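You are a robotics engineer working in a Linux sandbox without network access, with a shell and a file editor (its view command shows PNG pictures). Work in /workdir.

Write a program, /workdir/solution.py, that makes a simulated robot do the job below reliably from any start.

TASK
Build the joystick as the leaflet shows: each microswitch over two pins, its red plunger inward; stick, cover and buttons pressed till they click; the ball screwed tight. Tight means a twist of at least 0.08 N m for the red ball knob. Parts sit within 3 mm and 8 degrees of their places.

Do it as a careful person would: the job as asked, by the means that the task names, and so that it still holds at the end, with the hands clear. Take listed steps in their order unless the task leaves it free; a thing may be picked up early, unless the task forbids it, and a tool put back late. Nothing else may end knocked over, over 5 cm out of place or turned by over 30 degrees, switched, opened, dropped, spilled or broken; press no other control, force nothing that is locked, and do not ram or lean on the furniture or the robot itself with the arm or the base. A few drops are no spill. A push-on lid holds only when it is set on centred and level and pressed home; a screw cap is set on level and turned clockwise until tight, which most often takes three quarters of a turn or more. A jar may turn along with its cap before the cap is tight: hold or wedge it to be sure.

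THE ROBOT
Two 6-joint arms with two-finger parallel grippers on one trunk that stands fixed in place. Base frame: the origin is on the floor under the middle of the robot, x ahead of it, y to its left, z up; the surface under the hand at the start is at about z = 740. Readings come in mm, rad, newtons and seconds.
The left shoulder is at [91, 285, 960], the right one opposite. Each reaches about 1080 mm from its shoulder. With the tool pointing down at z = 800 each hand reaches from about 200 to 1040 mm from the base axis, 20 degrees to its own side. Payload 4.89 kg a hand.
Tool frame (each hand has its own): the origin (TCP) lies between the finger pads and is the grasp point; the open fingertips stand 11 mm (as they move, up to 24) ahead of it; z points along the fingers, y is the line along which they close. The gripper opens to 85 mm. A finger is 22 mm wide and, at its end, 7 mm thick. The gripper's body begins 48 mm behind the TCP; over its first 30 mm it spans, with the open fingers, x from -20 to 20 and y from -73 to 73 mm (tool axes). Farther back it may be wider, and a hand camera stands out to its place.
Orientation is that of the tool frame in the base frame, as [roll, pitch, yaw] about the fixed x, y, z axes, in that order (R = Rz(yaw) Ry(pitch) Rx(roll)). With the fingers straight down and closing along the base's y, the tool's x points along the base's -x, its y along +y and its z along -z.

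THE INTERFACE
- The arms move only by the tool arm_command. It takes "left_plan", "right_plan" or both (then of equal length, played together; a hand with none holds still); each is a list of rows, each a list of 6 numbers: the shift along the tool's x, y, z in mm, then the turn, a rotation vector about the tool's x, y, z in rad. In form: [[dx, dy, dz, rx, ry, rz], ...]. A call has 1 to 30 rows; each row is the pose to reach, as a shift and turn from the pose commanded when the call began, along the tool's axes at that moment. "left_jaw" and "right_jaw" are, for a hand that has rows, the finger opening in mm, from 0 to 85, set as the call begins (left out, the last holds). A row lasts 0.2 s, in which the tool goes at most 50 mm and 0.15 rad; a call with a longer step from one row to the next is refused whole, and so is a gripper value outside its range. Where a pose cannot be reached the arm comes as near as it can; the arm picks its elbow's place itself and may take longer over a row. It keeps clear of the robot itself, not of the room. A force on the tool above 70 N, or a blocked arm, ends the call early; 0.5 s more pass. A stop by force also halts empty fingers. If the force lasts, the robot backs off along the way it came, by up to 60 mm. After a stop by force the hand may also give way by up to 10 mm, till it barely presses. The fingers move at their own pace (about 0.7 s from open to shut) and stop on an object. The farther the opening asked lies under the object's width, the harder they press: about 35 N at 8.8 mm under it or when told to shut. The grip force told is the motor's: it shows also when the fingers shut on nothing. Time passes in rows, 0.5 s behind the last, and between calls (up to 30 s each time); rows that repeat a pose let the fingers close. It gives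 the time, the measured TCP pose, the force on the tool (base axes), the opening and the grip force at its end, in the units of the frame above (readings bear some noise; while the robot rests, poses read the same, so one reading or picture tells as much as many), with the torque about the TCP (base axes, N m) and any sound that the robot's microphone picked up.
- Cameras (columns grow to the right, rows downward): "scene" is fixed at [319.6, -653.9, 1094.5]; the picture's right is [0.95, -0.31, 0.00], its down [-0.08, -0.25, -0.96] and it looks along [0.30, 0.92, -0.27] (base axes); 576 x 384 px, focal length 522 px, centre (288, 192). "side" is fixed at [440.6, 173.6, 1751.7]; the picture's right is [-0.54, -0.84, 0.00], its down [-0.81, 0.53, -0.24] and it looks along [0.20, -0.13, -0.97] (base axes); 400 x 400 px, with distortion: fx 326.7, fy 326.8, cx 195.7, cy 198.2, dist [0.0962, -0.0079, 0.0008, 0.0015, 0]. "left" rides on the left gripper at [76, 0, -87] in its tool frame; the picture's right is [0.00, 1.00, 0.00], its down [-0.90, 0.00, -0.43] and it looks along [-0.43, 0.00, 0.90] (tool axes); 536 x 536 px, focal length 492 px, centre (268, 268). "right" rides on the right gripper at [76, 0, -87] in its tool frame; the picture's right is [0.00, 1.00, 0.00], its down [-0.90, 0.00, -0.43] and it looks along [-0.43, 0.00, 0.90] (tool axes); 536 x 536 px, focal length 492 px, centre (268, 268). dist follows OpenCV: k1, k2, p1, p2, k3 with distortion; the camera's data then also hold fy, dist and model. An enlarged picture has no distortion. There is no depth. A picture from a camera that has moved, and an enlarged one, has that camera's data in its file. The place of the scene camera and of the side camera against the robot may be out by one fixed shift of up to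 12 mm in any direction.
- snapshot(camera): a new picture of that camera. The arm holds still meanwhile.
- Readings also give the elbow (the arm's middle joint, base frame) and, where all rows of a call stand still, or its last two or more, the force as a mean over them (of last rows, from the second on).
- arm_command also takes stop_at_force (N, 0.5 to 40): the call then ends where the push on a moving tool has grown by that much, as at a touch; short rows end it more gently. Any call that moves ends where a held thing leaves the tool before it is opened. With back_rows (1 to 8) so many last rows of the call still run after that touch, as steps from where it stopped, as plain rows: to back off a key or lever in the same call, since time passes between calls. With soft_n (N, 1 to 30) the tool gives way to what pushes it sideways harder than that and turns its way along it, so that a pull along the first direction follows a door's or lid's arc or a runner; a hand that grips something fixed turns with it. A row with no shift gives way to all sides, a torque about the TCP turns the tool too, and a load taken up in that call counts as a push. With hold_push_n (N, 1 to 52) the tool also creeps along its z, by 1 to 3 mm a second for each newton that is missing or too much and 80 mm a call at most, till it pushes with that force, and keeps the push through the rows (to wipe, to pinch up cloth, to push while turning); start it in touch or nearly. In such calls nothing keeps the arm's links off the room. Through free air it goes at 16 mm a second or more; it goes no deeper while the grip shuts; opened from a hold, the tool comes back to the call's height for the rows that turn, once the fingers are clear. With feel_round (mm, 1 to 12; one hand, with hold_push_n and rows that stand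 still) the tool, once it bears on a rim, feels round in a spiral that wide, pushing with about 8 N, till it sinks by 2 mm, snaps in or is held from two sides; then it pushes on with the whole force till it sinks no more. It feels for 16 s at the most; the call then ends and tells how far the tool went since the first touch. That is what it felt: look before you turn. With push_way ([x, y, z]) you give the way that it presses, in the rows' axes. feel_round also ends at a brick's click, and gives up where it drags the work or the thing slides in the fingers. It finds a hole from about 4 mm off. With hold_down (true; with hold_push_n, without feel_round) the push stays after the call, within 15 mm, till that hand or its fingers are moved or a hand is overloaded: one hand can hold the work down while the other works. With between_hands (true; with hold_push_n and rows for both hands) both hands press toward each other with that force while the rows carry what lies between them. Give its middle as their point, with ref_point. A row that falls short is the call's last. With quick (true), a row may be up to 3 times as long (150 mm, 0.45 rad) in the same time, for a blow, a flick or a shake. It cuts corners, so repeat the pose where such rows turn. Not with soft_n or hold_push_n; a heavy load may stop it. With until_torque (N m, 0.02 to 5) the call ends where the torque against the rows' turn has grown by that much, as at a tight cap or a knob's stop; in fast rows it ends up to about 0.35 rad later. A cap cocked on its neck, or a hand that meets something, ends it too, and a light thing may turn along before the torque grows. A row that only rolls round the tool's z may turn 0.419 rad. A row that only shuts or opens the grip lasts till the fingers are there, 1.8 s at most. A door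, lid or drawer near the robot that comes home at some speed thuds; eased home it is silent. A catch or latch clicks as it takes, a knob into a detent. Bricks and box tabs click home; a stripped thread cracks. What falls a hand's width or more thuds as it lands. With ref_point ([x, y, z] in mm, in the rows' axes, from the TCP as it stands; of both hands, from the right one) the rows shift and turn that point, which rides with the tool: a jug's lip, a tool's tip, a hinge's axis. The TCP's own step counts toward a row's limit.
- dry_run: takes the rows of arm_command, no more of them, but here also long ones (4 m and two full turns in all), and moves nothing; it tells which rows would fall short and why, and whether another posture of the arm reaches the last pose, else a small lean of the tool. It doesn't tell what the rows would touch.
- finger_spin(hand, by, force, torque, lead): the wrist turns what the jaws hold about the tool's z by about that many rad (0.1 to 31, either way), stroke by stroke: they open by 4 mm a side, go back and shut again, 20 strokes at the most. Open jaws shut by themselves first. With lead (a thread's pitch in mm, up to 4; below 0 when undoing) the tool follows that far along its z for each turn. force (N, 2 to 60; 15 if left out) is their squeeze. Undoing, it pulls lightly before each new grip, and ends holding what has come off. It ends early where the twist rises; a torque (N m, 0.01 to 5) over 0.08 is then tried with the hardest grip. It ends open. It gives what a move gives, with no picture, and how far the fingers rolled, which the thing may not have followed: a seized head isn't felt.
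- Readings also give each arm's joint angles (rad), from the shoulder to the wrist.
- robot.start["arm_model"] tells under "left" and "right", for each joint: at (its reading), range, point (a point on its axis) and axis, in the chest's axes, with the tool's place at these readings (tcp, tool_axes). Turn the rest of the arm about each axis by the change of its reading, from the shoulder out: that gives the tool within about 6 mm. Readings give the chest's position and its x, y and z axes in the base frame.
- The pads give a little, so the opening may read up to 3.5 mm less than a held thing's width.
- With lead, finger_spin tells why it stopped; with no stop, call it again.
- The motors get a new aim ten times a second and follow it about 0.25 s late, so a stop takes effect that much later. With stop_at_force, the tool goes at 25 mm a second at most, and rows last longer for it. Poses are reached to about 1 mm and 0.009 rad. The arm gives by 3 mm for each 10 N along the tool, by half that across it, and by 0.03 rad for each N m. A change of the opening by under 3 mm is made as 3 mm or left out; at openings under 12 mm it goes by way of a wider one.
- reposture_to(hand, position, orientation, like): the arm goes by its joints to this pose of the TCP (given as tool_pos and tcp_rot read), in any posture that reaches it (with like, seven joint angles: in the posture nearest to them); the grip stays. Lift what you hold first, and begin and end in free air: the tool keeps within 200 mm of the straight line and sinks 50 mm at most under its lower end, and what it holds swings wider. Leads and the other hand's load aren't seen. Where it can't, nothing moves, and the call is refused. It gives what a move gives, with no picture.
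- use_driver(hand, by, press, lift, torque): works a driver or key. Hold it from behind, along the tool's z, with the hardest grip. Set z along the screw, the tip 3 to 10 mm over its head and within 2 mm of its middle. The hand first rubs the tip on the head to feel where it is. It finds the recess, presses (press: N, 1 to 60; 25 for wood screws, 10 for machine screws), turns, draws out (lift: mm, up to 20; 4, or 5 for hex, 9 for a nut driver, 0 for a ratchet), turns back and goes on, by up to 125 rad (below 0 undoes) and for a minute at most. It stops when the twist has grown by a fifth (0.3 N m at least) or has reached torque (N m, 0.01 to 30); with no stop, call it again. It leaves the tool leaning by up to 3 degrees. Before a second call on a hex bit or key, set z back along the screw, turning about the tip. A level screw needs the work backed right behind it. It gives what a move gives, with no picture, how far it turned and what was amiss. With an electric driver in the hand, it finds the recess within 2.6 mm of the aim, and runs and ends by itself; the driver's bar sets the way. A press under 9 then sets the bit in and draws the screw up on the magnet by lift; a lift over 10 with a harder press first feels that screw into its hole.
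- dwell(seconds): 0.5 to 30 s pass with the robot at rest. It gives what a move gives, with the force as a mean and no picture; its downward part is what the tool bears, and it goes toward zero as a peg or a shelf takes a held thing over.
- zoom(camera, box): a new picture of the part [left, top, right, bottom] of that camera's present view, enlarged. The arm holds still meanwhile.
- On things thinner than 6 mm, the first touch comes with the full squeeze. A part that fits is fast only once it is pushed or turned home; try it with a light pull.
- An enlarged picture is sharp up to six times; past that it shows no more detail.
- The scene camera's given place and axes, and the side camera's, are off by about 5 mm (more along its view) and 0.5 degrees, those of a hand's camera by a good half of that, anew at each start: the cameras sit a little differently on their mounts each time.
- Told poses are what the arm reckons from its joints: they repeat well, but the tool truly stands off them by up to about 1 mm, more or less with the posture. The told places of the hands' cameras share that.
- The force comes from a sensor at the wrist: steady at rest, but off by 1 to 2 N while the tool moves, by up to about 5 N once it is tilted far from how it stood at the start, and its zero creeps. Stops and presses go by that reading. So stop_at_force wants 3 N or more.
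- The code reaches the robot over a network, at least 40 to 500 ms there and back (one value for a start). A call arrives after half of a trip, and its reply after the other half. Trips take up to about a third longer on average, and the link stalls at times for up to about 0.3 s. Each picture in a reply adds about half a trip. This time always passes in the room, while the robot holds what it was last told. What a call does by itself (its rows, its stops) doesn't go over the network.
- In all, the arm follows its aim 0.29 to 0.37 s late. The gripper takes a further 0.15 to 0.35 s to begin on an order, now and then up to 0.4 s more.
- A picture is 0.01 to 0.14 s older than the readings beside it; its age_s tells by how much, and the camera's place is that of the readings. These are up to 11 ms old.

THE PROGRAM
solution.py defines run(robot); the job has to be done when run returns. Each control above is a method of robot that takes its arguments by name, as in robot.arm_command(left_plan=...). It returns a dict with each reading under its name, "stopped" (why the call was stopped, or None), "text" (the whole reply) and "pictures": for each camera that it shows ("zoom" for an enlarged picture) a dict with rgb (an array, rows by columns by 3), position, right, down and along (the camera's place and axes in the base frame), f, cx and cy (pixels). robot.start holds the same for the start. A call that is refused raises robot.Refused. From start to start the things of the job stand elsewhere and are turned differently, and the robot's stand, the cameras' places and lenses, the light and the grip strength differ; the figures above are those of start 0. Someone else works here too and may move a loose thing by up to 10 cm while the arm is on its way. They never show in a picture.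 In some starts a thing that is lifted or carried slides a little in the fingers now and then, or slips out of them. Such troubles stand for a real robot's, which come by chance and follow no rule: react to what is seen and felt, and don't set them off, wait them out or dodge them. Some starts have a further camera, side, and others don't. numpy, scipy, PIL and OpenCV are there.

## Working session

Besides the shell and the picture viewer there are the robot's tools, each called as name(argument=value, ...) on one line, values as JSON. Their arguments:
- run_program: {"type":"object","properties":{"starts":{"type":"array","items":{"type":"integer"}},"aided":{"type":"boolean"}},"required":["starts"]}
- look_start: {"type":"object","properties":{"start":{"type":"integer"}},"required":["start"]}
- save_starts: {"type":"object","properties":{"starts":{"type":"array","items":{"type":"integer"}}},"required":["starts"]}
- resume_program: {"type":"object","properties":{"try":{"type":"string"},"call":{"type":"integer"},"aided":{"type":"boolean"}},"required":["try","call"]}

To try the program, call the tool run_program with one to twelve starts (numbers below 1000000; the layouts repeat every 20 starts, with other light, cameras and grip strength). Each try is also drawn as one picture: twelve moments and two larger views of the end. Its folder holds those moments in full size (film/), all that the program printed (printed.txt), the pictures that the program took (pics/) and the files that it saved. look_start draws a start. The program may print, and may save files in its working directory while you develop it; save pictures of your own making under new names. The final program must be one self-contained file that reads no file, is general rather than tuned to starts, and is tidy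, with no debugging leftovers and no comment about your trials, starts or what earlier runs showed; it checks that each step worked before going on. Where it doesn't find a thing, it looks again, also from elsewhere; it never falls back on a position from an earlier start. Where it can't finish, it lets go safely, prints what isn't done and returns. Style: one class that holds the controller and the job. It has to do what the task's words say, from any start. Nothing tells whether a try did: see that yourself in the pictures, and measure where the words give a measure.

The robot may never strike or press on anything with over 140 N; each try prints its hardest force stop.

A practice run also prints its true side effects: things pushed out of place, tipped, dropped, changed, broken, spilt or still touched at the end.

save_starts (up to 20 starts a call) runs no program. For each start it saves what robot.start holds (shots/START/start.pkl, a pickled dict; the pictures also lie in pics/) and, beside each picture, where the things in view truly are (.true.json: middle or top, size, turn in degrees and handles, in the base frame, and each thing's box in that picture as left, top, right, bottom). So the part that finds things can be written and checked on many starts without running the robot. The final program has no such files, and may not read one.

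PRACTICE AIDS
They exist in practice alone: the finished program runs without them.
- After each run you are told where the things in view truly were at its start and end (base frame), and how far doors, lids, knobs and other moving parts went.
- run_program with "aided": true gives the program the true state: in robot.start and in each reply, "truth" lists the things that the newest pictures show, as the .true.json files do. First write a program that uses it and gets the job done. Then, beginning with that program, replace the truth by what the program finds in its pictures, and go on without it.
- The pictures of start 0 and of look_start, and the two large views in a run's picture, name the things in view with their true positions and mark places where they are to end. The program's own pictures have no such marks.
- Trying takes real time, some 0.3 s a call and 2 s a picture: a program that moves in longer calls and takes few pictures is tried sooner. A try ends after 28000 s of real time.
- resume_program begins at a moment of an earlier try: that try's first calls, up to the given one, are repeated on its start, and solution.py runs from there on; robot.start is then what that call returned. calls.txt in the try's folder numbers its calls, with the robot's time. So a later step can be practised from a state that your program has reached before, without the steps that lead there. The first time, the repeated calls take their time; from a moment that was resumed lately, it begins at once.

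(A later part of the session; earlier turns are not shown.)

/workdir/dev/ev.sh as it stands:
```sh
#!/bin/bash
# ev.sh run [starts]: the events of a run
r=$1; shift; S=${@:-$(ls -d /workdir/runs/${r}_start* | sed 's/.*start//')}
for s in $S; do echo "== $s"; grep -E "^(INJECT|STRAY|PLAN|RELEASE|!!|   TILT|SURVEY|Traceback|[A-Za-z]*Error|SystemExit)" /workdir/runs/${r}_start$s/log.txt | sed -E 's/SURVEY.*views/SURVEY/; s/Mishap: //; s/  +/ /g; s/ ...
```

run_program(starts=[40,41,43,45,49,50], aided=true)

```text
start 40: the program ran to its end; ended at 1805 s after 689 calls; force stops 0; side effects: js ball on the floor; picture: runs/021_start40/film.png
truly, at the start (base frame, mm): joystick base middle [644.0, 113.0, 761.0], turned -102.0 degrees; microswitch middle [784.0, -30.0, 745.0], turned 39.0 degrees; microswitch middle [518.0, 142.0, 745.0], turned 70.0 degrees; microswitch middle [552.0, -108.0, 745.0], turned 148.0 degrees; microswitch middle [553.0, -3.0, 745.0], turned -86.0 degrees; yellow gate plate middle [759.0, 64.0, 744.0], turned -90.0 degrees; white dust washer middle [494.0, -2.0, 746.0], turned 9.0 degrees; steel stick middle [774.0, -141.0, 778.0], turned -81.0 degrees; joystick cover middle [586.0, 326.0, 764.0], turned 26.0 degrees; red fire button middle [762.0, 315.0, 755.0], turned -139.0 degrees; red fire button middle [754.0, 374.0, 755.0], turned -63.0 degrees; red ball knob middle [642.0, -126.0, 758.0], turned -26.0 degrees; black memory pack middle [625.0, -245.0, 753.0], turned -4.0 degrees; white mailer left inner wall middle [595.0, -341.0, 741.0], turned to 0.0 degrees (shut 90.0, open 0.0); white mailer left wall top middle [595.0, -370.0, 741.0], turned to 0.0 degrees (shut 90.0, open 0.0); pink stick holder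 middle [663.0, -14.0, 747.0], turned -90.0 degrees
truly, at the end (base frame, mm): joystick base middle [644.0, 113.0, 761.0], turned -102.0 degrees; microswitch middle [659.0, 100.0, 766.0], turned 78.0 degrees; microswitch middle [628.0, 96.0, 766.0], turned -11.0 degrees; microswitch middle [625.0, 128.0, 766.0], turned -102.0 degrees; microswitch middle [656.0, 131.0, 766.0], turned 167.0 degrees; yellow gate plate middle [642.0, 113.0, 775.0], turned 78.0 degrees; white dust washer middle [643.0, 114.0, 806.0], turned 26.0 degrees; steel stick middle [642.0, 114.0, 791.0], turned -103.0 degrees; joystick cover middle [642.0, 114.0, 776.0], turned -102.0 degrees; red fire button middle [669.0, 59.0, 785.0], turned -149.0 degrees; red fire button middle [690.0, 152.0, 785.0], turned -90.0 degrees; red ball knob middle [77.0, -273.0, 17.0], turned 163.0 degrees; black memory pack middle [625.0, -245.0, 753.0], turned -4.0 degrees; white mailer left inner wall middle [595.0, -341.0, 741.0], turned to 0.0 degrees (shut 90.0, open 0.0); white mailer left wall top middle [595.0, -370.0, 741.0], turned to 0.0 degrees (shut 90.0, open 0.0); white mailer left back ear middle [677.0, -405.0, 741.0], turned to 0.0 degrees (shut 90.0, open 0.0)
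truly, parts that move: white mailer left inner wall turns from 90 (shut) to 0 (open) degrees: 0 at the start, 0 to 0 on the way, 0 at the end; white mailer left wall top turns from 90 (shut) to 0 (open) degrees: 0 at the start, 0 to 0 on the way, 0 at the end; white mailer left outer wall turns from 90 (shut) to 0 (open) degrees: -0 at the start, -0 to -0 on the way, -0 at the end; white mailer left front ear turns from 90 (shut) to 0 (open) degrees: -0 at the start, -0 to -0 on the way, -0 at the end; white mailer left back ear turns from 90 (shut) to 0 (open) degrees: 0 at the start, 0 to 0 on the way, 0 at the end; white mailer left lid wing turns from 90 (shut) to 0 (open) degrees: 0 at the start, 0 to 0 on the way, 0 at the end; white mailer front wall turns from 90 (shut) to 0 (open) degrees: 0 at the start, 0 to 0 on the way, 0 at the end
58 Mishap: the switch slipped out.
192 Mishap: the stick slipped out.
343 Mishap: the plate slipped out.
376 Mishap: the plate slipped out.
507 Mishap: the ball slipped out.
548 Mishap: no ball is to be seen.
576 Mishap: no ball is to be seen.
604 Mishap: no ball is to be seen.
632 Mishap: no ball is to be seen.
660 Mishap: no ball is to be seen.
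688 Mishap: no ball is to be seen.
689 Not built in: ball
689 built 10 calls 689 t 1804.8 wall 2026 MB 690

start 41: the program ran to its end; ended at 1059 s after 438 calls; force stops 0; side effects: none; picture: runs/021_start41/film.png
truly, at the start (base frame, mm): joystick base middle [543.0, -42.0, 761.0], turned -86.0 degrees; microswitch middle [628.0, -345.0, 745.0], turned -137.0 degrees; microswitch middle [512.0, -261.0, 745.0], turned 162.0 degrees; microswitch middle [416.0, -145.0, 745.0], turned -162.0 degrees; microswitch middle [362.0, -197.0, 745.0], turned 31.0 degrees; yellow gate plate middle [678.0, -236.0, 744.0], turned 78.0 degrees; white dust washer middle [656.0, 19.0, 746.0], turned 90.0 degrees; steel stick middle [493.0, -217.0, 778.0], turned 19.0 degrees; joystick cover middle [437.0, 140.0, 764.0], turned 93.0 degrees; red fire button middle [572.0, 163.0, 755.0], turned -68.0 degrees; red fire button middle [648.0, 131.0, 755.0], turned -163.0 degrees; red ball knob middle [388.0, -77.0, 758.0], turned -26.0 degrees; pink stick holder middle [563.0, -164.0, 747.0], turned -90.0 degrees; black memory pack middle [525.0, -395.0, 753.0], turned -4.0 degrees; white mailer left inner wall middle [495.0, -491.0, 741.0], turned to 0.0 degrees (shut 90.0, open 0.0); joystick leaflet middle [855.0, -40.0, 873.0], turned -96.0 degrees
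truly, at the end (base frame, mm): joystick base middle [543.0, -42.0, 761.0], turned -86.0 degrees; microswitch middle [562.0, -50.0, 766.0], turned 94.0 degrees; microswitch middle [521.0, -34.0, 766.0], turned -85.0 degrees; microswitch middle [549.0, -21.0, 766.0], turned -175.0 degrees; microswitch middle [533.0, -62.0, 766.0], turned 3.0 degrees; yellow gate plate middle [542.0, -42.0, 775.0], turned 94.0 degrees; white dust washer middle [542.0, -42.0, 806.0], turned -147.0 degrees; steel stick middle [541.0, -42.0, 791.0], turned 0.0 degrees; joystick cover middle [541.0, -42.0, 776.0], turned -86.0 degrees; red fire button middle [583.0, -87.0, 785.0], turned -94.0 degrees; red fire button middle [575.0, 9.0, 785.0], turned -174.0 degrees; red ball knob middle [541.0, -42.0, 837.0], turned -41.0 degrees; pink stick holder middle [563.0, -164.0, 747.0], turned -90.0 degrees; joystick leaflet middle [855.0, -40.0, 873.0], turned -96.0 degrees; black memory pack middle [525.0, -395.0, 753.0], turned -4.0 degrees
truly, parts that move: white mailer left inner wall turns from 90 (shut) to 0 (open) degrees: 0 at the start, 0 to 0 on the way, 0 at the end; white mailer left outer wall turns from 90 (shut) to 0 (open) degrees: -0 at the start, -0 to -0 on the way, -0 at the end; white mailer left front ear turns from 90 (shut) to 0 (open) degrees: -0 at the start, -0 to -0 on the way, -0 at the end; white mailer left wall top turns from 90 (shut) to 0 (open) degrees: 0 at the start, 0 to 0 on the way, 0 at the end; white mailer left lid wing turns from 90 (shut) to 0 (open) degrees: 0 at the start, 0 to 0 on the way, 0 at the end; white mailer left back ear turns from 90 (shut) to 0 (open) degrees: 0 at the start, 0 to 0 on the way, 0 at the end
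34 Mishap: the switch slipped out.
89 Mishap: the switch slipped out.
349 Mishap: the washer slipped out.
438 built 11 calls 438 t 1059.0 wall 978 MB 460

start 43: the program ran to its end; ended at 951 s after 376 calls; force stops 0; side effects: none; picture: runs/021_start43/film.png
truly, at the start (base frame, mm): joystick base middle [570.0, 94.0, 761.0], turned -88.0 degrees; microswitch middle [739.0, -83.0, 745.0], turned 110.0 degrees; microswitch middle [451.0, -158.0, 745.0], turned -91.0 degrees; microswitch middle [470.0, -103.0, 745.0], turned 25.0 degrees; microswitch middle [447.0, 87.0, 745.0], turned 49.0 degrees; yellow gate plate middle [744.0, 133.0, 744.0], turned 85.0 degrees; white dust washer middle [709.0, -152.0, 746.0], turned -140.0 degrees; steel stick middle [655.0, 210.0, 778.0], turned -156.0 degrees; joystick cover middle [491.0, 290.0, 764.0], turned -7.0 degrees; red fire button middle [654.0, 260.0, 755.0], turned 113.0 degrees; red fire button middle [662.0, 318.0, 755.0], turned -70.0 degrees; red ball knob middle [599.0, -193.0, 758.0], turned 3.0 degrees; black memory pack middle [575.0, -295.0, 753.0], turned -4.0 degrees; pink stick holder middle [613.0, -64.0, 747.0], turned -90.0 degrees; white mailer left inner wall middle [545.0, -391.0, 741.0], turned to 0.0 degrees (shut 90.0, open 0.0); white mailer left wall top middle [545.0, -420.0, 741.0], turned to 0.0 degrees (shut 90.0, open 0.0)
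truly, at the end (base frame, mm): joystick base middle [571.0, 94.0, 761.0], turned -88.0 degrees; microswitch middle [578.0, 115.0, 766.0], turned -176.0 degrees; microswitch middle [589.0, 86.0, 766.0], turned 92.0 degrees; microswitch middle [560.0, 74.0, 766.0], turned 2.0 degrees; microswitch middle [548.0, 103.0, 766.0], turned -88.0 degrees; yellow gate plate middle [569.0, 94.0, 775.0], turned 92.0 degrees; white dust washer middle [569.0, 94.0, 806.0], turned -147.0 degrees; steel stick middle [569.0, 94.0, 791.0], turned 178.0 degrees; joystick cover middle [569.0, 94.0, 776.0], turned -88.0 degrees; red fire button middle [609.0, 48.0, 785.0], turned 85.0 degrees; red fire button middle [605.0, 144.0, 785.0], turned -113.0 degrees; red ball knob middle [569.0, 94.0, 837.0], turned 30.0 degrees; pink stick holder middle [613.0, -64.0, 747.0], turned -90.0 degrees; joystick leaflet middle [906.0, -38.0, 873.0], turned -97.0 degrees; black memory pack middle [575.0, -295.0, 753.0], turned -4.0 degrees
truly, parts that move: white mailer left inner wall turns from 90 (shut) to 0 (open) degrees: 0 at the start, 0 to 0 on the way, 0 at the end; white mailer left wall top turns from 90 (shut) to 0 (open) degrees: 0 at the start, 0 to 0 on the way, 0 at the end; white mailer left front ear turns from 90 (shut) to 0 (open) degrees: -0 at the start, -0 to -0 on the way, -0 at the end; white mailer front wall turns from 90 (shut) to 0 (open) degrees: 0 at the start, 0 to 0 on the way, 0 at the end; white mailer left outer wall turns from 90 (shut) to 0 (open) degrees: -0 at the start, -0 to -0 on the way, -0 at the end; white mailer left lid wing turns from 90 (shut) to 0 (open) degrees: 0 at the start, 0 to 0 on the way, 0 at the end; white mailer left back ear turns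 from 90 (shut) to 0 (open) degrees: 0 at the start, 0 to 0 on the way, 0 at the end
49 Mishap: the switch slipped out.
122 Mishap: the switch slipped out.
283 Mishap: the washer slipped out.
376 built 11 calls 376 t 950.8 wall 944 MB 520

start 45: the program ran to its end; ended at 1239 s after 494 calls; force stops 0; side effects: none; picture: runs/021_start45/film.png
truly, at the start (base frame, mm): joystick base middle [653.0, 65.0, 761.0], turned -85.0 degrees; microswitch middle [513.0, -240.0, 745.0], turned 136.0 degrees; microswitch middle [792.0, -57.0, 745.0], turned -63.0 degrees; microswitch middle [557.0, -135.0, 745.0], turned -18.0 degrees; microswitch middle [660.0, -132.0, 745.0], turned -54.0 degrees; yellow gate plate middle [780.0, 221.0, 744.0], turned -95.0 degrees; white dust washer middle [604.0, -212.0, 746.0], turned 130.0 degrees; steel stick middle [515.0, -6.0, 778.0], turned -24.0 degrees; joystick cover middle [602.0, 248.0, 764.0], turned 108.0 degrees; red fire button middle [484.0, 79.0, 755.0], turned 32.0 degrees; red fire button middle [768.0, 113.0, 755.0], turned -63.0 degrees; red ball knob middle [780.0, 16.0, 758.0], turned -138.0 degrees; black memory pack middle [625.0, -295.0, 753.0], turned -4.0 degrees; white mailer left inner wall middle [595.0, -391.0, 741.0], turned to 0.0 degrees (shut 90.0, open 0.0); white mailer left wall top middle [595.0, -420.0, 741.0], turned to 0.0 degrees (shut 90.0, open 0.0); pink stick holder middle [663.0, -64.0, 747.0], turned -90.0 degrees
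truly, at the end (base frame, mm): joystick base middle [654.0, 65.0, 761.0], turned -85.0 degrees; microswitch middle [631.0, 73.0, 766.0], turned -85.0 degrees; microswitch middle [672.0, 58.0, 766.0], turned 95.0 degrees; microswitch middle [659.0, 86.0, 766.0], turned -177.0 degrees; microswitch middle [644.0, 45.0, 766.0], turned 6.0 degrees; yellow gate plate middle [652.0, 65.0, 775.0], turned 95.0 degrees; white dust washer middle [652.0, 65.0, 806.0], turned 113.0 degrees; steel stick middle [652.0, 65.0, 791.0], turned 1.0 degrees; joystick cover middle [652.0, 65.0, 776.0], turned -85.0 degrees; red fire button middle [685.0, 116.0, 785.0], turned -32.0 degrees; red fire button middle [694.0, 21.0, 785.0], turned -73.0 degrees; red ball knob middle [652.0, 65.0, 837.0], turned -151.0 degrees; pink stick holder middle [663.0, -64.0, 747.0], turned -90.0 degrees; white mailer left front ear middle [513.0, -455.0, 741.0], turned to -0.0 degrees (shut 90.0, open 0.0); white mailer front wall middle [512.0, -570.0, 741.0], turned to 0.0 degrees (shut 90.0, open 0.0); white mailer left outer wall middle [595.0, -450.0, 741.0], turned to -0.0 degrees (shut 90.0, open 0.0)
truly, parts that move: white mailer left inner wall turns from 90 (shut) to 0 (open) degrees: 0 at the start, 0 to 0 on the way, 0 at the end; white mailer left wall top turns from 90 (shut) to 0 (open) degrees: 0 at the start, 0 to 0 on the way, 0 at the end; white mailer left front ear turns from 90 (shut) to 0 (open) degrees: -0 at the start, -0 to -0 on the way, -0 at the end; white mailer front wall turns from 90 (shut) to 0 (open) degrees: 0 at the start, 0 to 0 on the way, 0 at the end; white mailer left outer wall turns from 90 (shut) to 0 (open) degrees: -0 at the start, -0 to -0 on the way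, -0 at the end; white mailer left back ear turns from 90 (shut) to 0 (open) degrees: 0 at the start, 0 to 0 on the way, 0 at the end; white mailer left lid wing turns from 90 (shut) to 0 (open) degrees: 0 at the start, 0 to 0 on the way, 0 at the end
35 Mishap: the switch slipped out.
192 Mishap: the switch slipped out.
349 Mishap: the button slipped out.
426 Mishap: the washer slipped out.
494 built 11 calls 494 t 1239.2 wall 1203 MB 533

start 49: the program ran to its end; ended at 1488 s after 368 calls; force stops 0; side effects: none; picture: runs/021_start49/film.png
truly, at the start (base frame, mm): joystick base middle [537.0, 70.0, 761.0], turned -90.0 degrees; microswitch middle [446.0, -137.0, 745.0], turned 111.0 degrees; microswitch middle [431.0, -238.0, 745.0], turned 13.0 degrees; microswitch middle [367.0, 133.0, 745.0], turned 79.0 degrees; microswitch middle [642.0, -18.0, 745.0], turned -74.0 degrees; yellow gate plate middle [648.0, 106.0, 744.0], turned -97.0 degrees; white dust washer middle [616.0, -157.0, 746.0], turned -21.0 degrees; steel stick middle [639.0, 197.0, 778.0], turned -1.0 degrees; joystick cover middle [434.0, 256.0, 764.0], turned -97.0 degrees; red fire button middle [415.0, 85.0, 755.0], turned 9.0 degrees; red fire button middle [694.0, -31.0, 755.0], turned -67.0 degrees; red ball knob middle [460.0, -47.0, 758.0], turned -4.0 degrees; pink stick holder middle [563.0, -64.0, 747.0], turned -90.0 degrees; black memory pack middle [525.0, -295.0, 753.0], turned -4.0 degrees; white mailer left inner wall middle [495.0, -391.0, 741.0], turned to 0.0 degrees (shut 90.0, open 0.0); joystick leaflet middle [858.0, 91.0, 873.0], turned -91.0 degrees
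truly, at the end (base frame, mm): joystick base middle [537.0, 70.0, 761.0], turned -90.0 degrees; microswitch middle [544.0, 89.0, 766.0], turned 179.0 degrees; microswitch middle [526.0, 50.0, 766.0], turned -1.0 degrees; microswitch middle [555.0, 60.0, 766.0], turned 89.0 degrees; microswitch middle [515.0, 79.0, 766.0], turned -90.0 degrees; yellow gate plate middle [648.0, 106.0, 744.0], turned -97.0 degrees; white dust washer middle [616.0, -157.0, 746.0], turned -21.0 degrees; steel stick middle [573.0, 68.0, 769.0], turned -8.0 degrees; joystick cover middle [434.0, 256.0, 764.0], turned -97.0 degrees; red fire button middle [415.0, 85.0, 755.0], turned 9.0 degrees; red fire button middle [694.0, -31.0, 755.0], turned -67.0 degrees; red ball knob middle [460.0, -47.0, 758.0], turned -4.0 degrees; white mailer left front ear middle [413.0, -455.0, 741.0], turned to -0.0 degrees (shut 90.0, open 0.0); white mailer front wall middle [412.0, -570.0, 741.0], turned to 0.0 degrees (shut 90.0, open 0.0); white mailer left outer wall middle [495.0, -450.0, 741.0], turned to -0.0 degrees (shut 90.0, open 0.0); white mailer left wall top middle [495.0, -420.0, 741.0], turned to 0.0 degrees (shut 90.0, open 0.0)
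truly, parts that move: white mailer left inner wall turns from 90 (shut) to 0 (open) degrees: 0 at the start, 0 to 0 on the way, 0 at the end; white mailer left front ear turns from 90 (shut) to 0 (open) degrees: -0 at the start, -0 to -0 on the way, -0 at the end; white mailer left outer wall turns from 90 (shut) to 0 (open) degrees: -0 at the start, -0 to -0 on the way, -0 at the end; white mailer left wall top turns from 90 (shut) to 0 (open) degrees: 0 at the start, 0 to 0 on the way, 0 at the end; white mailer front wall turns from 90 (shut) to 0 (open) degrees: 0 at the start, 0 to 0 on the way, 0 at the end; white mailer left lid wing turns from 90 (shut) to 0 (open) degrees: 0 at the start, 0 to 0 on the way, 0 at the end; white mailer left back ear turns from 90 (shut) to 0 (open) degrees: 0 at the start, 0 to 0 on the way, 0 at the end; white mailer lid turns from 90 (shut) to 0 (open) degrees: -0 at the start, -0 to -0 on the way, -0 at the end
104 Mishap: the stick slipped out.
165 Mishap: no stick is to be seen.
206 Mishap: no stick is to be seen.
247 Mishap: no stick is to be seen.
287 Mishap: no stick is to be seen.
327 Mishap: no stick is to be seen.
367 Mishap: no stick is to be seen.
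368 Not built in: stick, plate, cover, button, button, washer, ball
368 built 4 calls 368 t 1487.5 wall 1720 MB 536

start 50: the program ran to its end; ended at 1107 s after 450 calls; force stops 0; side effects: none; picture: runs/021_start50/film.png
truly, at the start (base frame, mm): joystick base middle [617.0, 14.0, 761.0], turned -90.0 degrees; microswitch middle [488.0, -137.0, 745.0], turned -145.0 degrees; microswitch middle [462.0, -210.0, 745.0], turned 118.0 degrees; microswitch middle [467.0, -40.0, 745.0], turned -165.0 degrees; microswitch middle [431.0, 117.0, 745.0], turned -143.0 degrees; yellow gate plate middle [676.0, -235.0, 744.0], turned 84.0 degrees; white dust washer middle [430.0, 56.0, 746.0], turned 180.0 degrees; steel stick middle [587.0, -261.0, 778.0], turned 18.0 degrees; joystick cover middle [548.0, 206.0, 764.0], turned -91.0 degrees; red fire button middle [649.0, 282.0, 755.0], turned 45.0 degrees; red fire button middle [676.0, 122.0, 755.0], turned 61.0 degrees; red ball knob middle [536.0, -266.0, 758.0], turned -88.0 degrees; pink stick holder middle [613.0, -114.0, 747.0], turned -90.0 degrees; black memory pack middle [575.0, -345.0, 753.0], turned -4.0 degrees; white mailer left inner wall middle [545.0, -441.0, 741.0], turned to 0.0 degrees (shut 90.0, open 0.0); white mailer left wall top middle [545.0, -470.0, 741.0], turned to 0.0 degrees (shut 90.0, open 0.0)
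truly, at the end (base frame, mm): joystick base middle [617.0, 14.0, 761.0], turned -90.0 degrees; microswitch middle [595.0, 23.0, 766.0], turned -91.0 degrees; microswitch middle [605.0, -6.0, 766.0], turned 0.0 degrees; microswitch middle [625.0, 34.0, 766.0], turned 179.0 degrees; microswitch middle [635.0, 4.0, 766.0], turned 89.0 degrees; yellow gate plate middle [615.0, 14.0, 775.0], turned 89.0 degrees; white dust washer middle [615.0, 13.0, 806.0], turned 178.0 degrees; steel stick middle [615.0, 14.0, 791.0], turned -4.0 degrees; joystick cover middle [615.0, 14.0, 776.0], turned -91.0 degrees; red fire button middle [653.0, -35.0, 785.0], turned 15.0 degrees; red fire button middle [653.0, 61.0, 785.0], turned 15.0 degrees; red ball knob middle [615.0, 13.0, 837.0], turned 37.0 degrees; pink stick holder middle [613.0, -114.0, 747.0], turned -90.0 degrees; joystick leaflet middle [888.0, -37.0, 873.0], turned -85.0 degrees; brass thumb nut middle [550.0, 613.0, 746.0], turned 90.0 degrees; brass thumb nut middle [612.0, 613.0, 746.0], turned 90.0 degrees
truly, parts that move: white mailer left inner wall turns from 90 (shut) to 0 (open) degrees: 0 at the start, 0 to 0 on the way, 0 at the end; white mailer left wall top turns from 90 (shut) to 0 (open) degrees: 0 at the start, 0 to 0 on the way, 0 at the end; white mailer left outer wall turns from 90 (shut) to 0 (open) degrees: -0 at the start, -0 to -0 on the way, -0 at the end; white mailer left front ear turns from 90 (shut) to 0 (open) degrees: -0 at the start, -0 to -0 on the way, -0 at the end; white mailer left lid wing turns from 90 (shut) to 0 (open) degrees: 0 at the start, 0 to 0 on the way, 0 at the end; white mailer left back ear turns from 90 (shut) to 0 (open) degrees: 0 at the start, 0 to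 0 on the way, 0 at the end
96 Mishap: the switch slipped out.
169 Mishap: the plate slipped out.
230 Mishap: the cover slipped out.
339 Mishap: the washer does not sit in its place.
377 Mishap: the ball slipped out.
450 built 11 calls 450 t 1106.8 wall 1053 MB 469
```

```bash
cd /workdir; ls; wc -l src/*.py; cat dev/build.sh; dev/ev.sh 021 49 | uniq | head -80
```

```text
__pycache__
dev
pics
runs
shots
solution.py
src
start0
tools_list.py
   73 src/a_head.py
  273 src/b_shapes.py
  473 src/c_vision.py
  193 src/d_job.py
  722 src/e_class.py
 1734 total
#!/bin/bash
# build.sh [tail.py ["SALT=..;POOL=..;COUNT=..;TOSS=.."]]: concatenates the sources into solution.py
cd /workdir; cat src/?_*.py > solution.py; cp solution.py dev/sol.py
if [ -n "$1" ]; then cat dev/$1 >> solution.py; fi
if [ -n "$2" ]; then echo "$2" >> solution.py; cat dev/inject.py >> solution.py; fi
python3 -m py_compile solution.py
== 49
SURVEY 2 missing {}
INJECT slip stick 4 5
!! the stick slipped out.
 TILT steel stick [573.0, 68.0, 769.0] 96
SURVEY 10 missing {stick: 1, button: 1}
STRAY 123 stick [688 -34 754] 52s -> [708.9 -36.7 766 ] lean 54 sup 0.23
STRAY 129 stick [ 812 -376 754] 40s -> [ 829 -401.1 746.3] lean 96 sup 0.00
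STRAY 135 stick [810 -80 754] 33s -> [826.3 -52.9 748.5] lean 97 sup 0.00
STRAY 141 stick [ 812 -418 754] 30s -> [ 826.9 -451.7 747.3] lean 95 sup 0.00
STRAY 148 button [535 70 760] 45s -> [573.5 24.3 777 ] lean 154 sup 0.38
STRAY 154 button [574 23 774] 48s -> [521.8 64.6 782.7] lean 73 sup 0.13
STRAY 161 button [695 -32 757] 5s -> [694.8 -31.5 754.7] lean 0 sup 0.95
!! no stick is to be seen.
SURVEY 10 missing {stick: 1}
STRAY 183 stick [ 812 -376 754] 31s -> [ 829.7 -400.9 748.2] lean 93 sup 0.00
STRAY 189 stick [812 -80 754] 28s -> [826.6 -53.1 747.9] lean 96 sup 0.00
STRAY 195 stick [ 662 -470 754] 29s -> [ 696.9 -520.6 753 ] lean 107 sup 0.00
STRAY 202 stick [802 250 754] 27s -> [806.3 231.2 751.3] lean 105 sup 0.00
!! no stick is to be seen.
SURVEY 10 missing {stick: 1}
STRAY 224 stick [810 -80 754] 21s -> [827.1 -53.2 749 ] lean 97 sup 0.00
STRAY 230 stick [ 812 -376 754] 23s -> [ 826.9 -400.4 746.2] lean 96 sup 0.00
STRAY 236 stick [ 664 -470 754] 22s -> [ 695.4 -519.8 753.8] lean 109 sup 0.00
STRAY 243 stick [802 250 754] 24s -> [805.1 229.5 752.3] lean 106 sup 0.00
!! no stick is to be seen.
SURVEY 10 missing {stick: 1}
STRAY 265 stick [806 -80 754] 26s -> [828.2 -52.6 746.9] lean 97 sup 0.00
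STRAY 271 stick [ 812 -376 754] 29s -> [ 827.2 -399.5 745.5] lean 95 sup 0.00
STRAY 277 stick [ 664 -470 754] 27s -> [ 701.2 -523 753.1] lean 110 sup 0.00
STRAY 283 stick [ 812 -438 754] 26s -> [ 803.5 -442.9 748.1] lean 99 sup 0.25
!! no stick is to be seen.
SURVEY 10 missing {stick: 1}
STRAY 305 stick [810 -82 754] 27s -> [827.9 -52 748.2] lean 97 sup 0.00
STRAY 311 stick [ 812 -376 754] 30s -> [ 828.8 -398.9 748.2] lean 93 sup 0.00
STRAY 317 stick [ 664 -470 754] 30s -> [ 695.9 -513.7 755.2] lean 111 sup 0.00
STRAY 323 stick [ 304 -482 754] 21s -> [ 268.3 -532.6 755.8] lean 112 sup 0.00
!! no stick is to be seen.
SURVEY 10 missing {stick: 1}
STRAY 345 stick [810 -80 754] 27s -> [827.4 -53.6 747.6] lean 97 sup 0.00
STRAY 351 stick [ 812 -376 754] 27s -> [ 827.3 -400.3 746.6] lean 93 sup 0.00
STRAY 357 stick [ 664 -470 754] 27s -> [ 702.4 -523.9 753.4] lean 108 sup 0.00
STRAY 363 stick [ 304 -478 754] 25s -> [ 272.2 -530.7 755.5] lean 111 sup 0.00
!! no stick is to be seen.
!! Not built in: stick, plate, cover, button, button, washer, ball
!! built 4 calls 368 t 1487.5 wall 1720 MB 536
```

```bash
cd /workdir; cat src/a_head.py src/b_shapes.py
```

```text
"""Builds the joystick kit with two arms, guided by the hand cameras.

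Lengths are in mm, angles in rad, poses are 4 x 4 matrices. A part's own frame has its origin
under its middle, with z up when the part stands as it is built in.
"""
from collections import Counter
from contextlib import suppress
from types import SimpleNamespace

import cv2
import numpy as np
from scipy.optimize import least_squares
from scipy.spatial import ConvexHull, KDTree
from scipy.spatial.transform import Rotation

TABLE = 740.0
SIDE = {"left": 1, "right": -1}
FINGERS_DOWN = np.diag([-1.0, 1.0, -1.0, 1.0])
PICTURE = 536


# ---------------------------------------------------------------- poses

def frame(x=0.0, y=0.0, z=0.0, yaw=0.0, pitch=0.0, roll=0.0):
    pose = np.eye(4)
    pose[:3, :3] = Rotation.from_euler("xyz", [roll, pitch, yaw]).as_matrix()
    pose[:3, 3] = x, y, z
    return pose


def inverse(pose):
    return np.linalg.inv(pose)


def carry(pose, points):
    """Points as a pose, or each of a stack of poses, places them."""
    shift = pose[:, None, :3, 3] if pose.ndim == 3 else pose[:3, 3]
    return np.asarray(points, float) @ pose[..., :3, :3].swapaxes(-1, -2) + shift


def raised(pose, height):
    return frame(z=height) @ pose


def from_steps(steps):
    """The pose (or poses) of a shift and a rotation vector."""
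    steps = np.asarray(steps, float)
    pose = np.tile(np.eye(4), steps.shape[:-1] + (1, 1))
    pose[..., :3, :3] = Rotation.from_rotvec(steps[..., 3:]).as_matrix()
    pose[..., :3, 3] = steps[..., :3]
    return pose


def to_steps(pose):
    return np.r_[pose[:3, 3], Rotation.from_matrix(pose[:3, :3]).as_rotvec()]


def wrap(angle):
    return (angle + np.pi) % (2 * np.pi) - np.pi


def heading(pose):
    return np.arctan2(-pose[0, 1], pose[1, 1])


def apart(a, b):
    """The distance of two poses as seen from above."""
    return np.linalg.norm(a[:2, 3] - b[:2, 3])


def lean(pose):
    """The angle between a pose's z axis and straight up."""
    return np.arccos(np.clip(pose[2, 2], -1, 1))


# ---------------------------------------------------------------- the shapes of the kit

# What tells the inside of an edge from its outside, as weights on red, green and blue.
EITHER, LIGHTER, DARKER, REDDER, GREYER = range(5)
CONTRASTS = np.float32([[0, 0, 0], [.33, .33, .33], [-.33, -.33, -.33], [.7, -.5, -.2],
                        [-.7, 0, .7]])
# An edge shows always, only on the side that is turned to or away from the camera, or only
# to a camera that is not far above it.
ALWAYS, NEAR, FAR, BELOW = 0, 1, -1, 2
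HALVES = np.arange(2) * np.pi
QUARTERS = np.arange(4) * np.pi / 2
ROUND = np.arange(24) * np.pi / 12


def circle(radius, x=0.0, y=0.0, count=16):
    turn = np.arange(count) * 2 * np.pi / count
    return np.c_[x + radius * np.cos(turn), y + radius * np.sin(turn)]


def oblong(length, width, x=0.0, y=0.0):
    return np.array([[-1, -1], [1, -1], [1, 1], [-1, 1]]) * [length / 2, width / 2] + [x, y]


def turned(points, yaw):
    return np.asarray(points, float) @ frame(yaw=yaw)[:2, :2].T


def along(corners, spacing, margin=0.0):
    """Points and directions along a closed outline, leaving a margin at each corner."""
    points, directions = [], []
    for a, b in zip(corners, np.roll(corners, -1, axis=0)):
        length = np.linalg.norm(b - a)
        count = max(1, round((length - 2 * margin) / spacing))
        reach = margin + (np.arange(count) + 0.5) * (length - 2 * margin) / count
        points.append(a + np.outer(reach, (b - a) / length))
        directions.append(np.tile((b - a) / length, (count, 1)))
    return np.vstack(points), np.vstack(directions)


def edge(corners, z, contrast, side=ALWAYS, spacing=2.0, margin=0.0):
    """Edge samples, each a row of: point, direction (inside on its left), contrast, side."""
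    points, directions = along(corners, spacing, margin)
    ones = np.ones(len(points))
    return np.c_[points, z * ones, directions, 0 * ones, contrast * ones, side * ones]


def rim(radius, z, contrast, side=ALWAYS, x=0.0, y=0.0, count=32):
    corners = circle(radius / np.cos(np.pi / count), x, y, count)
    return edge(corners, z, contrast, side, spacing=1e3)


def patch(length, width, spacing, x=0.0, y=0.0):
    axes = [np.linspace(-s / 2, s / 2, max(2, round(s / spacing) + 1)) for s in (length, width)]
    return np.stack(np.meshgrid(*axes), -1).reshape(-1, 2) + [x, y]


def fence(length, width, spacing, x=0.0, y=0.0):
    return along(oblong(length, width, x, y), spacing)[0]


def prism(corners, bottom, top):
    """An upright convex solid: its corners, the planes that bound it and points on its skin."""
    def at(points, z):
        return np.c_[points, np.full(len(points), z)]
    _, directions = along(corners, 1e3)
    normals = np.c_[directions[:, 1], -directions[:, 0]]
    planes = np.r_[np.c_[at(normals, 0), -(normals * corners).sum(1)],
                   [[0, 0, 1, -top], [0, 0, -1, bottom]]]
    outline = np.r_[corners, along(corners, 6)[0]]
    levels = np.linspace(bottom, top, 2 + int((top - bottom) / 10))
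    return SimpleNamespace(corners=np.r_[at(corners, bottom), at(corners, top)], planes=planes,
                           skin=np.vstack([at(outline, z) for z in levels]))


def sphere(height, radius):
    """A round solid, given as prism gives an upright one."""
    level, turn = np.linspace(-1, 1, 151), 2.4 * np.arange(151)
    ring = np.sqrt(1 - level ** 2)
    points = radius * np.c_[ring * np.cos(turn), ring * np.sin(turn), level] + [0, 0, height]
    return SimpleNamespace(corners=points, planes=ConvexHull(points[::2]).equations, skin=points)


def shape(tint, solids, edges=(), drums=(), ball=None, colours=(), marks=(), grid=1.5,
          period=2 * np.pi):
    """A part's model; tint is its main colour.

    drums are upright cylinders whose flanks show: (x, y, radius, bottom, top, contrast).
    colours tell what a view from above shows: (colour, heights, points); with several heights
    the colour may lie at any one of them. After the turn period the part looks the same.
    """
    solids = solids + ([sphere(*ball)] if ball else [])
    skin = np.vstack([solid.skin for solid in solids])
    hull = ConvexHull(skin)
    return SimpleNamespace(tint=tint, solids=solids, edges=np.vstack(edges), drums=drums,
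                           ball=ball, colours=colours, marks=marks, grid=grid, period=period,
                           middle=frame(z=ball[0] if ball else skin[:, 2].mean()),
                           skin=skin, height=skin[:, 2].max(), area=hull.area / 4,
                           hull=skin[hull.vertices], extent=np.abs(skin[:, :2]).max(0),
                           radius=np.linalg.norm(skin[:, :2], axis=1).max())


DECK = 21.0
PINS = [turned(pin, yaw) for yaw in QUARTERS for pin in ((4.5, -16.5), (-16.5, -25.5))]
FIRE = [(-48.0, 38.0), (48.0, 38.0)]
ARROWS = [turned([(28, -5.2), (37.3, 0), (28, 5.2)], yaw) for yaw in QUARTERS]

SHAPES = {
    "base": shape(
        "light",
        [prism(oblong(140, 120), 0, 11), prism(oblong(131, 111), 11, DECK - 0.3),
         *(prism(circle(3, x, 0, 8), DECK, 43) for x in (-48, 48)),
         *(prism(circle(1.2, *pin, 4), DECK, 29) for pin in PINS)],
        [*(rim(11, z, REDDER, side, *at) for at in FIRE for z, side in ((22, FAR), (DECK, NEAR))),
         edge(oblong(133.3, 113.3), 18.75, LIGHTER, spacing=6, margin=3),
         edge(oblong(128.8, 108.8), DECK, EITHER, spacing=9, margin=3),
         edge(oblong(8.2, 8.2), 20, DARKER, NEAR, spacing=1.2, margin=1),
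         edge(oblong(8.2, 8.2), 20, DARKER, FAR, spacing=1.2, margin=1)],
        drums=[(*pin, 1.4, 22, 27, DARKER) for pin in PINS],
        colours=[*(("reddish", [22], circle(7.7, *at, 8)) for at in FIRE),
                 ("light", [DECK], np.r_[patch(116, 20, 15, 0, -36), patch(56, 10, 14, 0, 46)]),
                 ("table", [0, DECK], fence(156, 136, 25))],
        grid=2.0),
    "switch": shape(
        "black",
        [prism(oblong(28, 16), 0, 10.3), prism(oblong(4.5, 2.4, 6, 9.2), 2.7, 7.6)],
        [edge(oblong(28, 16), 10.3, EITHER, margin=1.8),
         edge(oblong(28, 16), 0, DARKER, NEAR, spacing=3, margin=1.8),
         *(rim(1.65, z, DARKER, x=10.5 * side, y=4.5 * side, count=16)
           for z in (0, 10.3) for side in (-1, 1)),
         edge(oblong(3.45, 4.6, 5.15, 5.75), 10.3, REDDER, spacing=0.8, margin=0.5)[:-11],
         edge(oblong(3.45, 4.6, 5.15, 5.75), 10.3, REDDER, spacing=0.8, margin=0.5)[-4:]],
        colours=[("reddish", [10.3], np.array([[5.2, 5.8], [5.2, 7]])),
                 ("dark", [10.3], np.r_[patch(23, 2, 4, 0, -4.8), patch(9, 2, 4, -7, 4.8),
                                        patch(2, 9, 4, 11, 0)]),
                 ("table", [0, 10.3], fence(35, 23, 6))],
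        marks=[("reddish", [[5.2, 6.2, 10.3], [6, 9.5, 5.2]]),
               ("yellow", [[-17.5, -4, 5.2], [-17.5, 4, 5.2]])],
        grid=1.0),
    "stick": shape(
        "steel",
        [prism(oblong(7.8, 7.8), 0, 9.5), prism(oblong(20, 20), 9.5, 18),
         prism(circle(4.9, count=12), 18, 65), prism(circle(2.8, count=8), 65, 75.5)],
        [edge(oblong(20.1, 20.1), 18, EITHER, spacing=1.3, margin=1),
         edge(oblong(20.1, 20.1), 9.5, EITHER, NEAR, margin=1),
         rim(2, 76, EITHER, count=16)],
        drums=[(0, 0, 5, 24, 62, EITHER), (0, 0, 2.93, 67, 74, EITHER)],
        colours=[("light", [18], fence(15, 15, 4)), ("table", [9.5, 18], fence(28, 28, 6))],
        grid=1.0, period=np.pi / 2),
    "plate": shape(
        "yellow",
        [prism(oblong(112, 40), 0, 8)],
        [edge(oblong(112, 40), 8, EITHER, spacing=4, margin=5),
         edge(oblong(112, 40), 0, EITHER, NEAR, spacing=8, margin=5),
         rim(8.9, 8, EITHER, count=24),
         *(rim(3.3, 8, EITHER, x=x, count=16) for x in (-48, 48))],
        colours=[("yellow", [8], fence(104, 32, 10)), ("table", [0, 8], fence(121, 49, 12))],
        grid=2.0, period=np.pi),
    "cover": shape(
        "black",
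        [prism(oblong(138, 118), 0, 35.5), prism(circle(22), 35.5, 47.5)],
        [*(edge(arrow, 36, REDDER, spacing=1.3, margin=1.2) for arrow in ARROWS),
         *(rim(11.8, 36, EITHER, x=x, y=y, count=24) for x, y in FIRE),
         rim(10, 48, EITHER, count=24),
         edge(oblong(139.2, 119.2), 35.4, EITHER, FAR, spacing=7, margin=6),
         edge(oblong(140, 120), 0, DARKER, NEAR, spacing=12, margin=6)],
        colours=[("warm", [36], np.array([turned([31, 0], yaw) for yaw in QUARTERS])),
                 ("dark", [36], np.r_[fence(128, 108, 14), circle(16, count=6),
                                      circle(32, count=8)[1::2]]),
                 ("white", [36], patch(40, 3, 3, 0, -49)),
                 ("table", [0, 36], fence(154, 134, 20))],
        grid=2.0),
    "button": shape(
        "red",
        [prism(circle(11.4), 0, 18), prism(circle(13.8), 18, 25), prism(circle(9.8), 25, 29)],
        [rim(14, 25, EITHER, FAR, count=48), rim(14, 18, EITHER, NEAR), rim(14, 25, EITHER, NEAR),
         rim(11.6, 1.7, EITHER, NEAR, count=48), rim(10, 29, EITHER, NEAR, count=24)],
        drums=[(0, 0, 11.6, 3, 17, EITHER), (0, 0, 14, 18.5, 24.5, EITHER)],
        colours=[("red", [26], np.r_[circle(11.5), circle(6, count=6)]),
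                 ("table", [5, 26], circle(16.5))],
        period=0),
    "washer": shape(
        "light",
        [prism(circle(18.8), 0, 2), prism(circle(8.8), 2, 11.5)],
        [rim(19, 2, GREYER, FAR, count=48), rim(19, 2, LIGHTER, NEAR, count=48),
         rim(5.42, 12, DARKER), rim(8.4, 12, EITHER, NEAR), rim(5.42, 0, EITHER, count=48)],
        colours=[("light", [2], circle(15.5)), ("table", [1], circle(23))],
        period=0),
    "ball": shape(
        "red",
        [prism(circle(8.8), 0, 4)],
        [rim(9, 0, EITHER, BELOW, count=64), rim(3.2, 0, EITHER, count=32)],
        ball=(18.5, 17.5),
        colours=[("red", [18.5], np.r_[circle(15.5), circle(8, count=6)]),
                 ("table", [18.5], circle(23))],
        period=0),
    "holder": shape(
        "red",
        [prism(oblong(44, 44), 0, 14)],
        [edge(oblong(43.6, 43.6), 14, EITHER, spacing=3, margin=2),
         edge(oblong(9, 9), 13, DARKER, spacing=1.5, margin=1)],
        colours=[("reddish", [14], fence(36, 36, 8)), ("table", [0, 14], fence(53, 53, 10))],
        period=np.pi / 2),
    "pack": shape(
        "black",
        [prism(oblong(88, 52), 0, 26)],
        [edge(oblong(87, 51), 25.5, EITHER, FAR, spacing=4, margin=4),
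         edge(oblong(88, 52), 0, DARKER, NEAR, spacing=4, margin=4)],
        colours=[("reddish", [26], patch(60, 4, 10, 0, 14)),
                 ("dark", [26], fence(83, 47, 10)), ("table", [0, 26], fence(100, 64, 14))],
        grid=2.0),
}
# Shiny parts, and how much of them may mirror the table's colour.
SHINY = {"stick": 0.2, "cover": 0.0}


# ---------------------------------------------------------------- the hand

def fingertip(gap):
    """How far the fingertips stand ahead of the TCP at this opening."""
    return np.sqrt(57.15 ** 2 - (gap / 2 - 5.3) ** 2) - 32.4


def hand_boxes(gap):
    """The hand in its tool frame as boxes (low corner, high corner): fingers first, wrist last."""
    tip, inner = fingertip(gap), gap / 2
    boxes = []
    for half_x, near, far, low, high in ((11.3, 0, 7, 0, 39), (7.5, 7, 14.5, 7, 42),
                                         (16, 0, 35, 41, 62)):
        for side in (-1, 1):
            y = sorted((side * (inner + near), side * (inner + far)))
            boxes.append([[-half_x, y[0], tip - high], [half_x, y[1], tip - low]])
    span = max(68, inner + 35)
    boxes += [[[-20, -span, -100], [20, span, -46]], [[-42, -42, -260], [42, 42, -62]],
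              [[40, -26, -125], [106, 26, -66]], [[-60, -170, -400], [60, 170, -200]]]
    return np.array(boxes)


def box_corners(*boxes):
    return np.array([[x, y, z] for box in boxes
                     for x in box[:, 0] for y in box[:, 1] for z in box[:, 2]])


def clearance(boxes, pose, points):
    """The least distance between boxes that stand at this pose and a cloud of points."""
    local = carry(inverse(pose), points)
    local = local[np.abs(local[:, :2]).max(1) < 190][:, None]
    outside = np.maximum(boxes[:, 0] - local, local - boxes[:, 1])
    distance = np.linalg.norm(np.maximum(outside, 0), axis=2) + np.minimum(outside.max(2), 0)
    return distance.min(initial=100.0)


def overlap(clouds, parts):
    """For each cloud of points, how deep it reaches into the table or into one of the parts."""
    depth = TABLE - clouds[..., 2].min(1)
    for model, pose in parts:
        local = carry(inverse(pose), clouds)
        for solid in model.solids:
            near = ((local > solid.corners.min(0)) & (local < solid.corners.max(0))).all(2)
            inside = -(local[near] @ solid.planes[:, :3].T + solid.planes[:, 3]).max(1)
            np.maximum.at(depth, np.nonzero(near)[0], inside)
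    return np.maximum(depth, 0)


def hovering(clouds, parts):
    """For each cloud of points, how far it stays above the table and the parts under it."""
    gap = clouds[..., 2].min(1) - TABLE
    for model, pose in parts:
        over = (np.abs(carry(inverse(pose), clouds)[..., :2]) < model.extent + 5).all(2)
        heights = np.where(over, clouds[..., 2], np.inf).min(1)
        gap = np.minimum(gap, heights - carry(pose, model.hull)[:, 2].max())
    return gap
```

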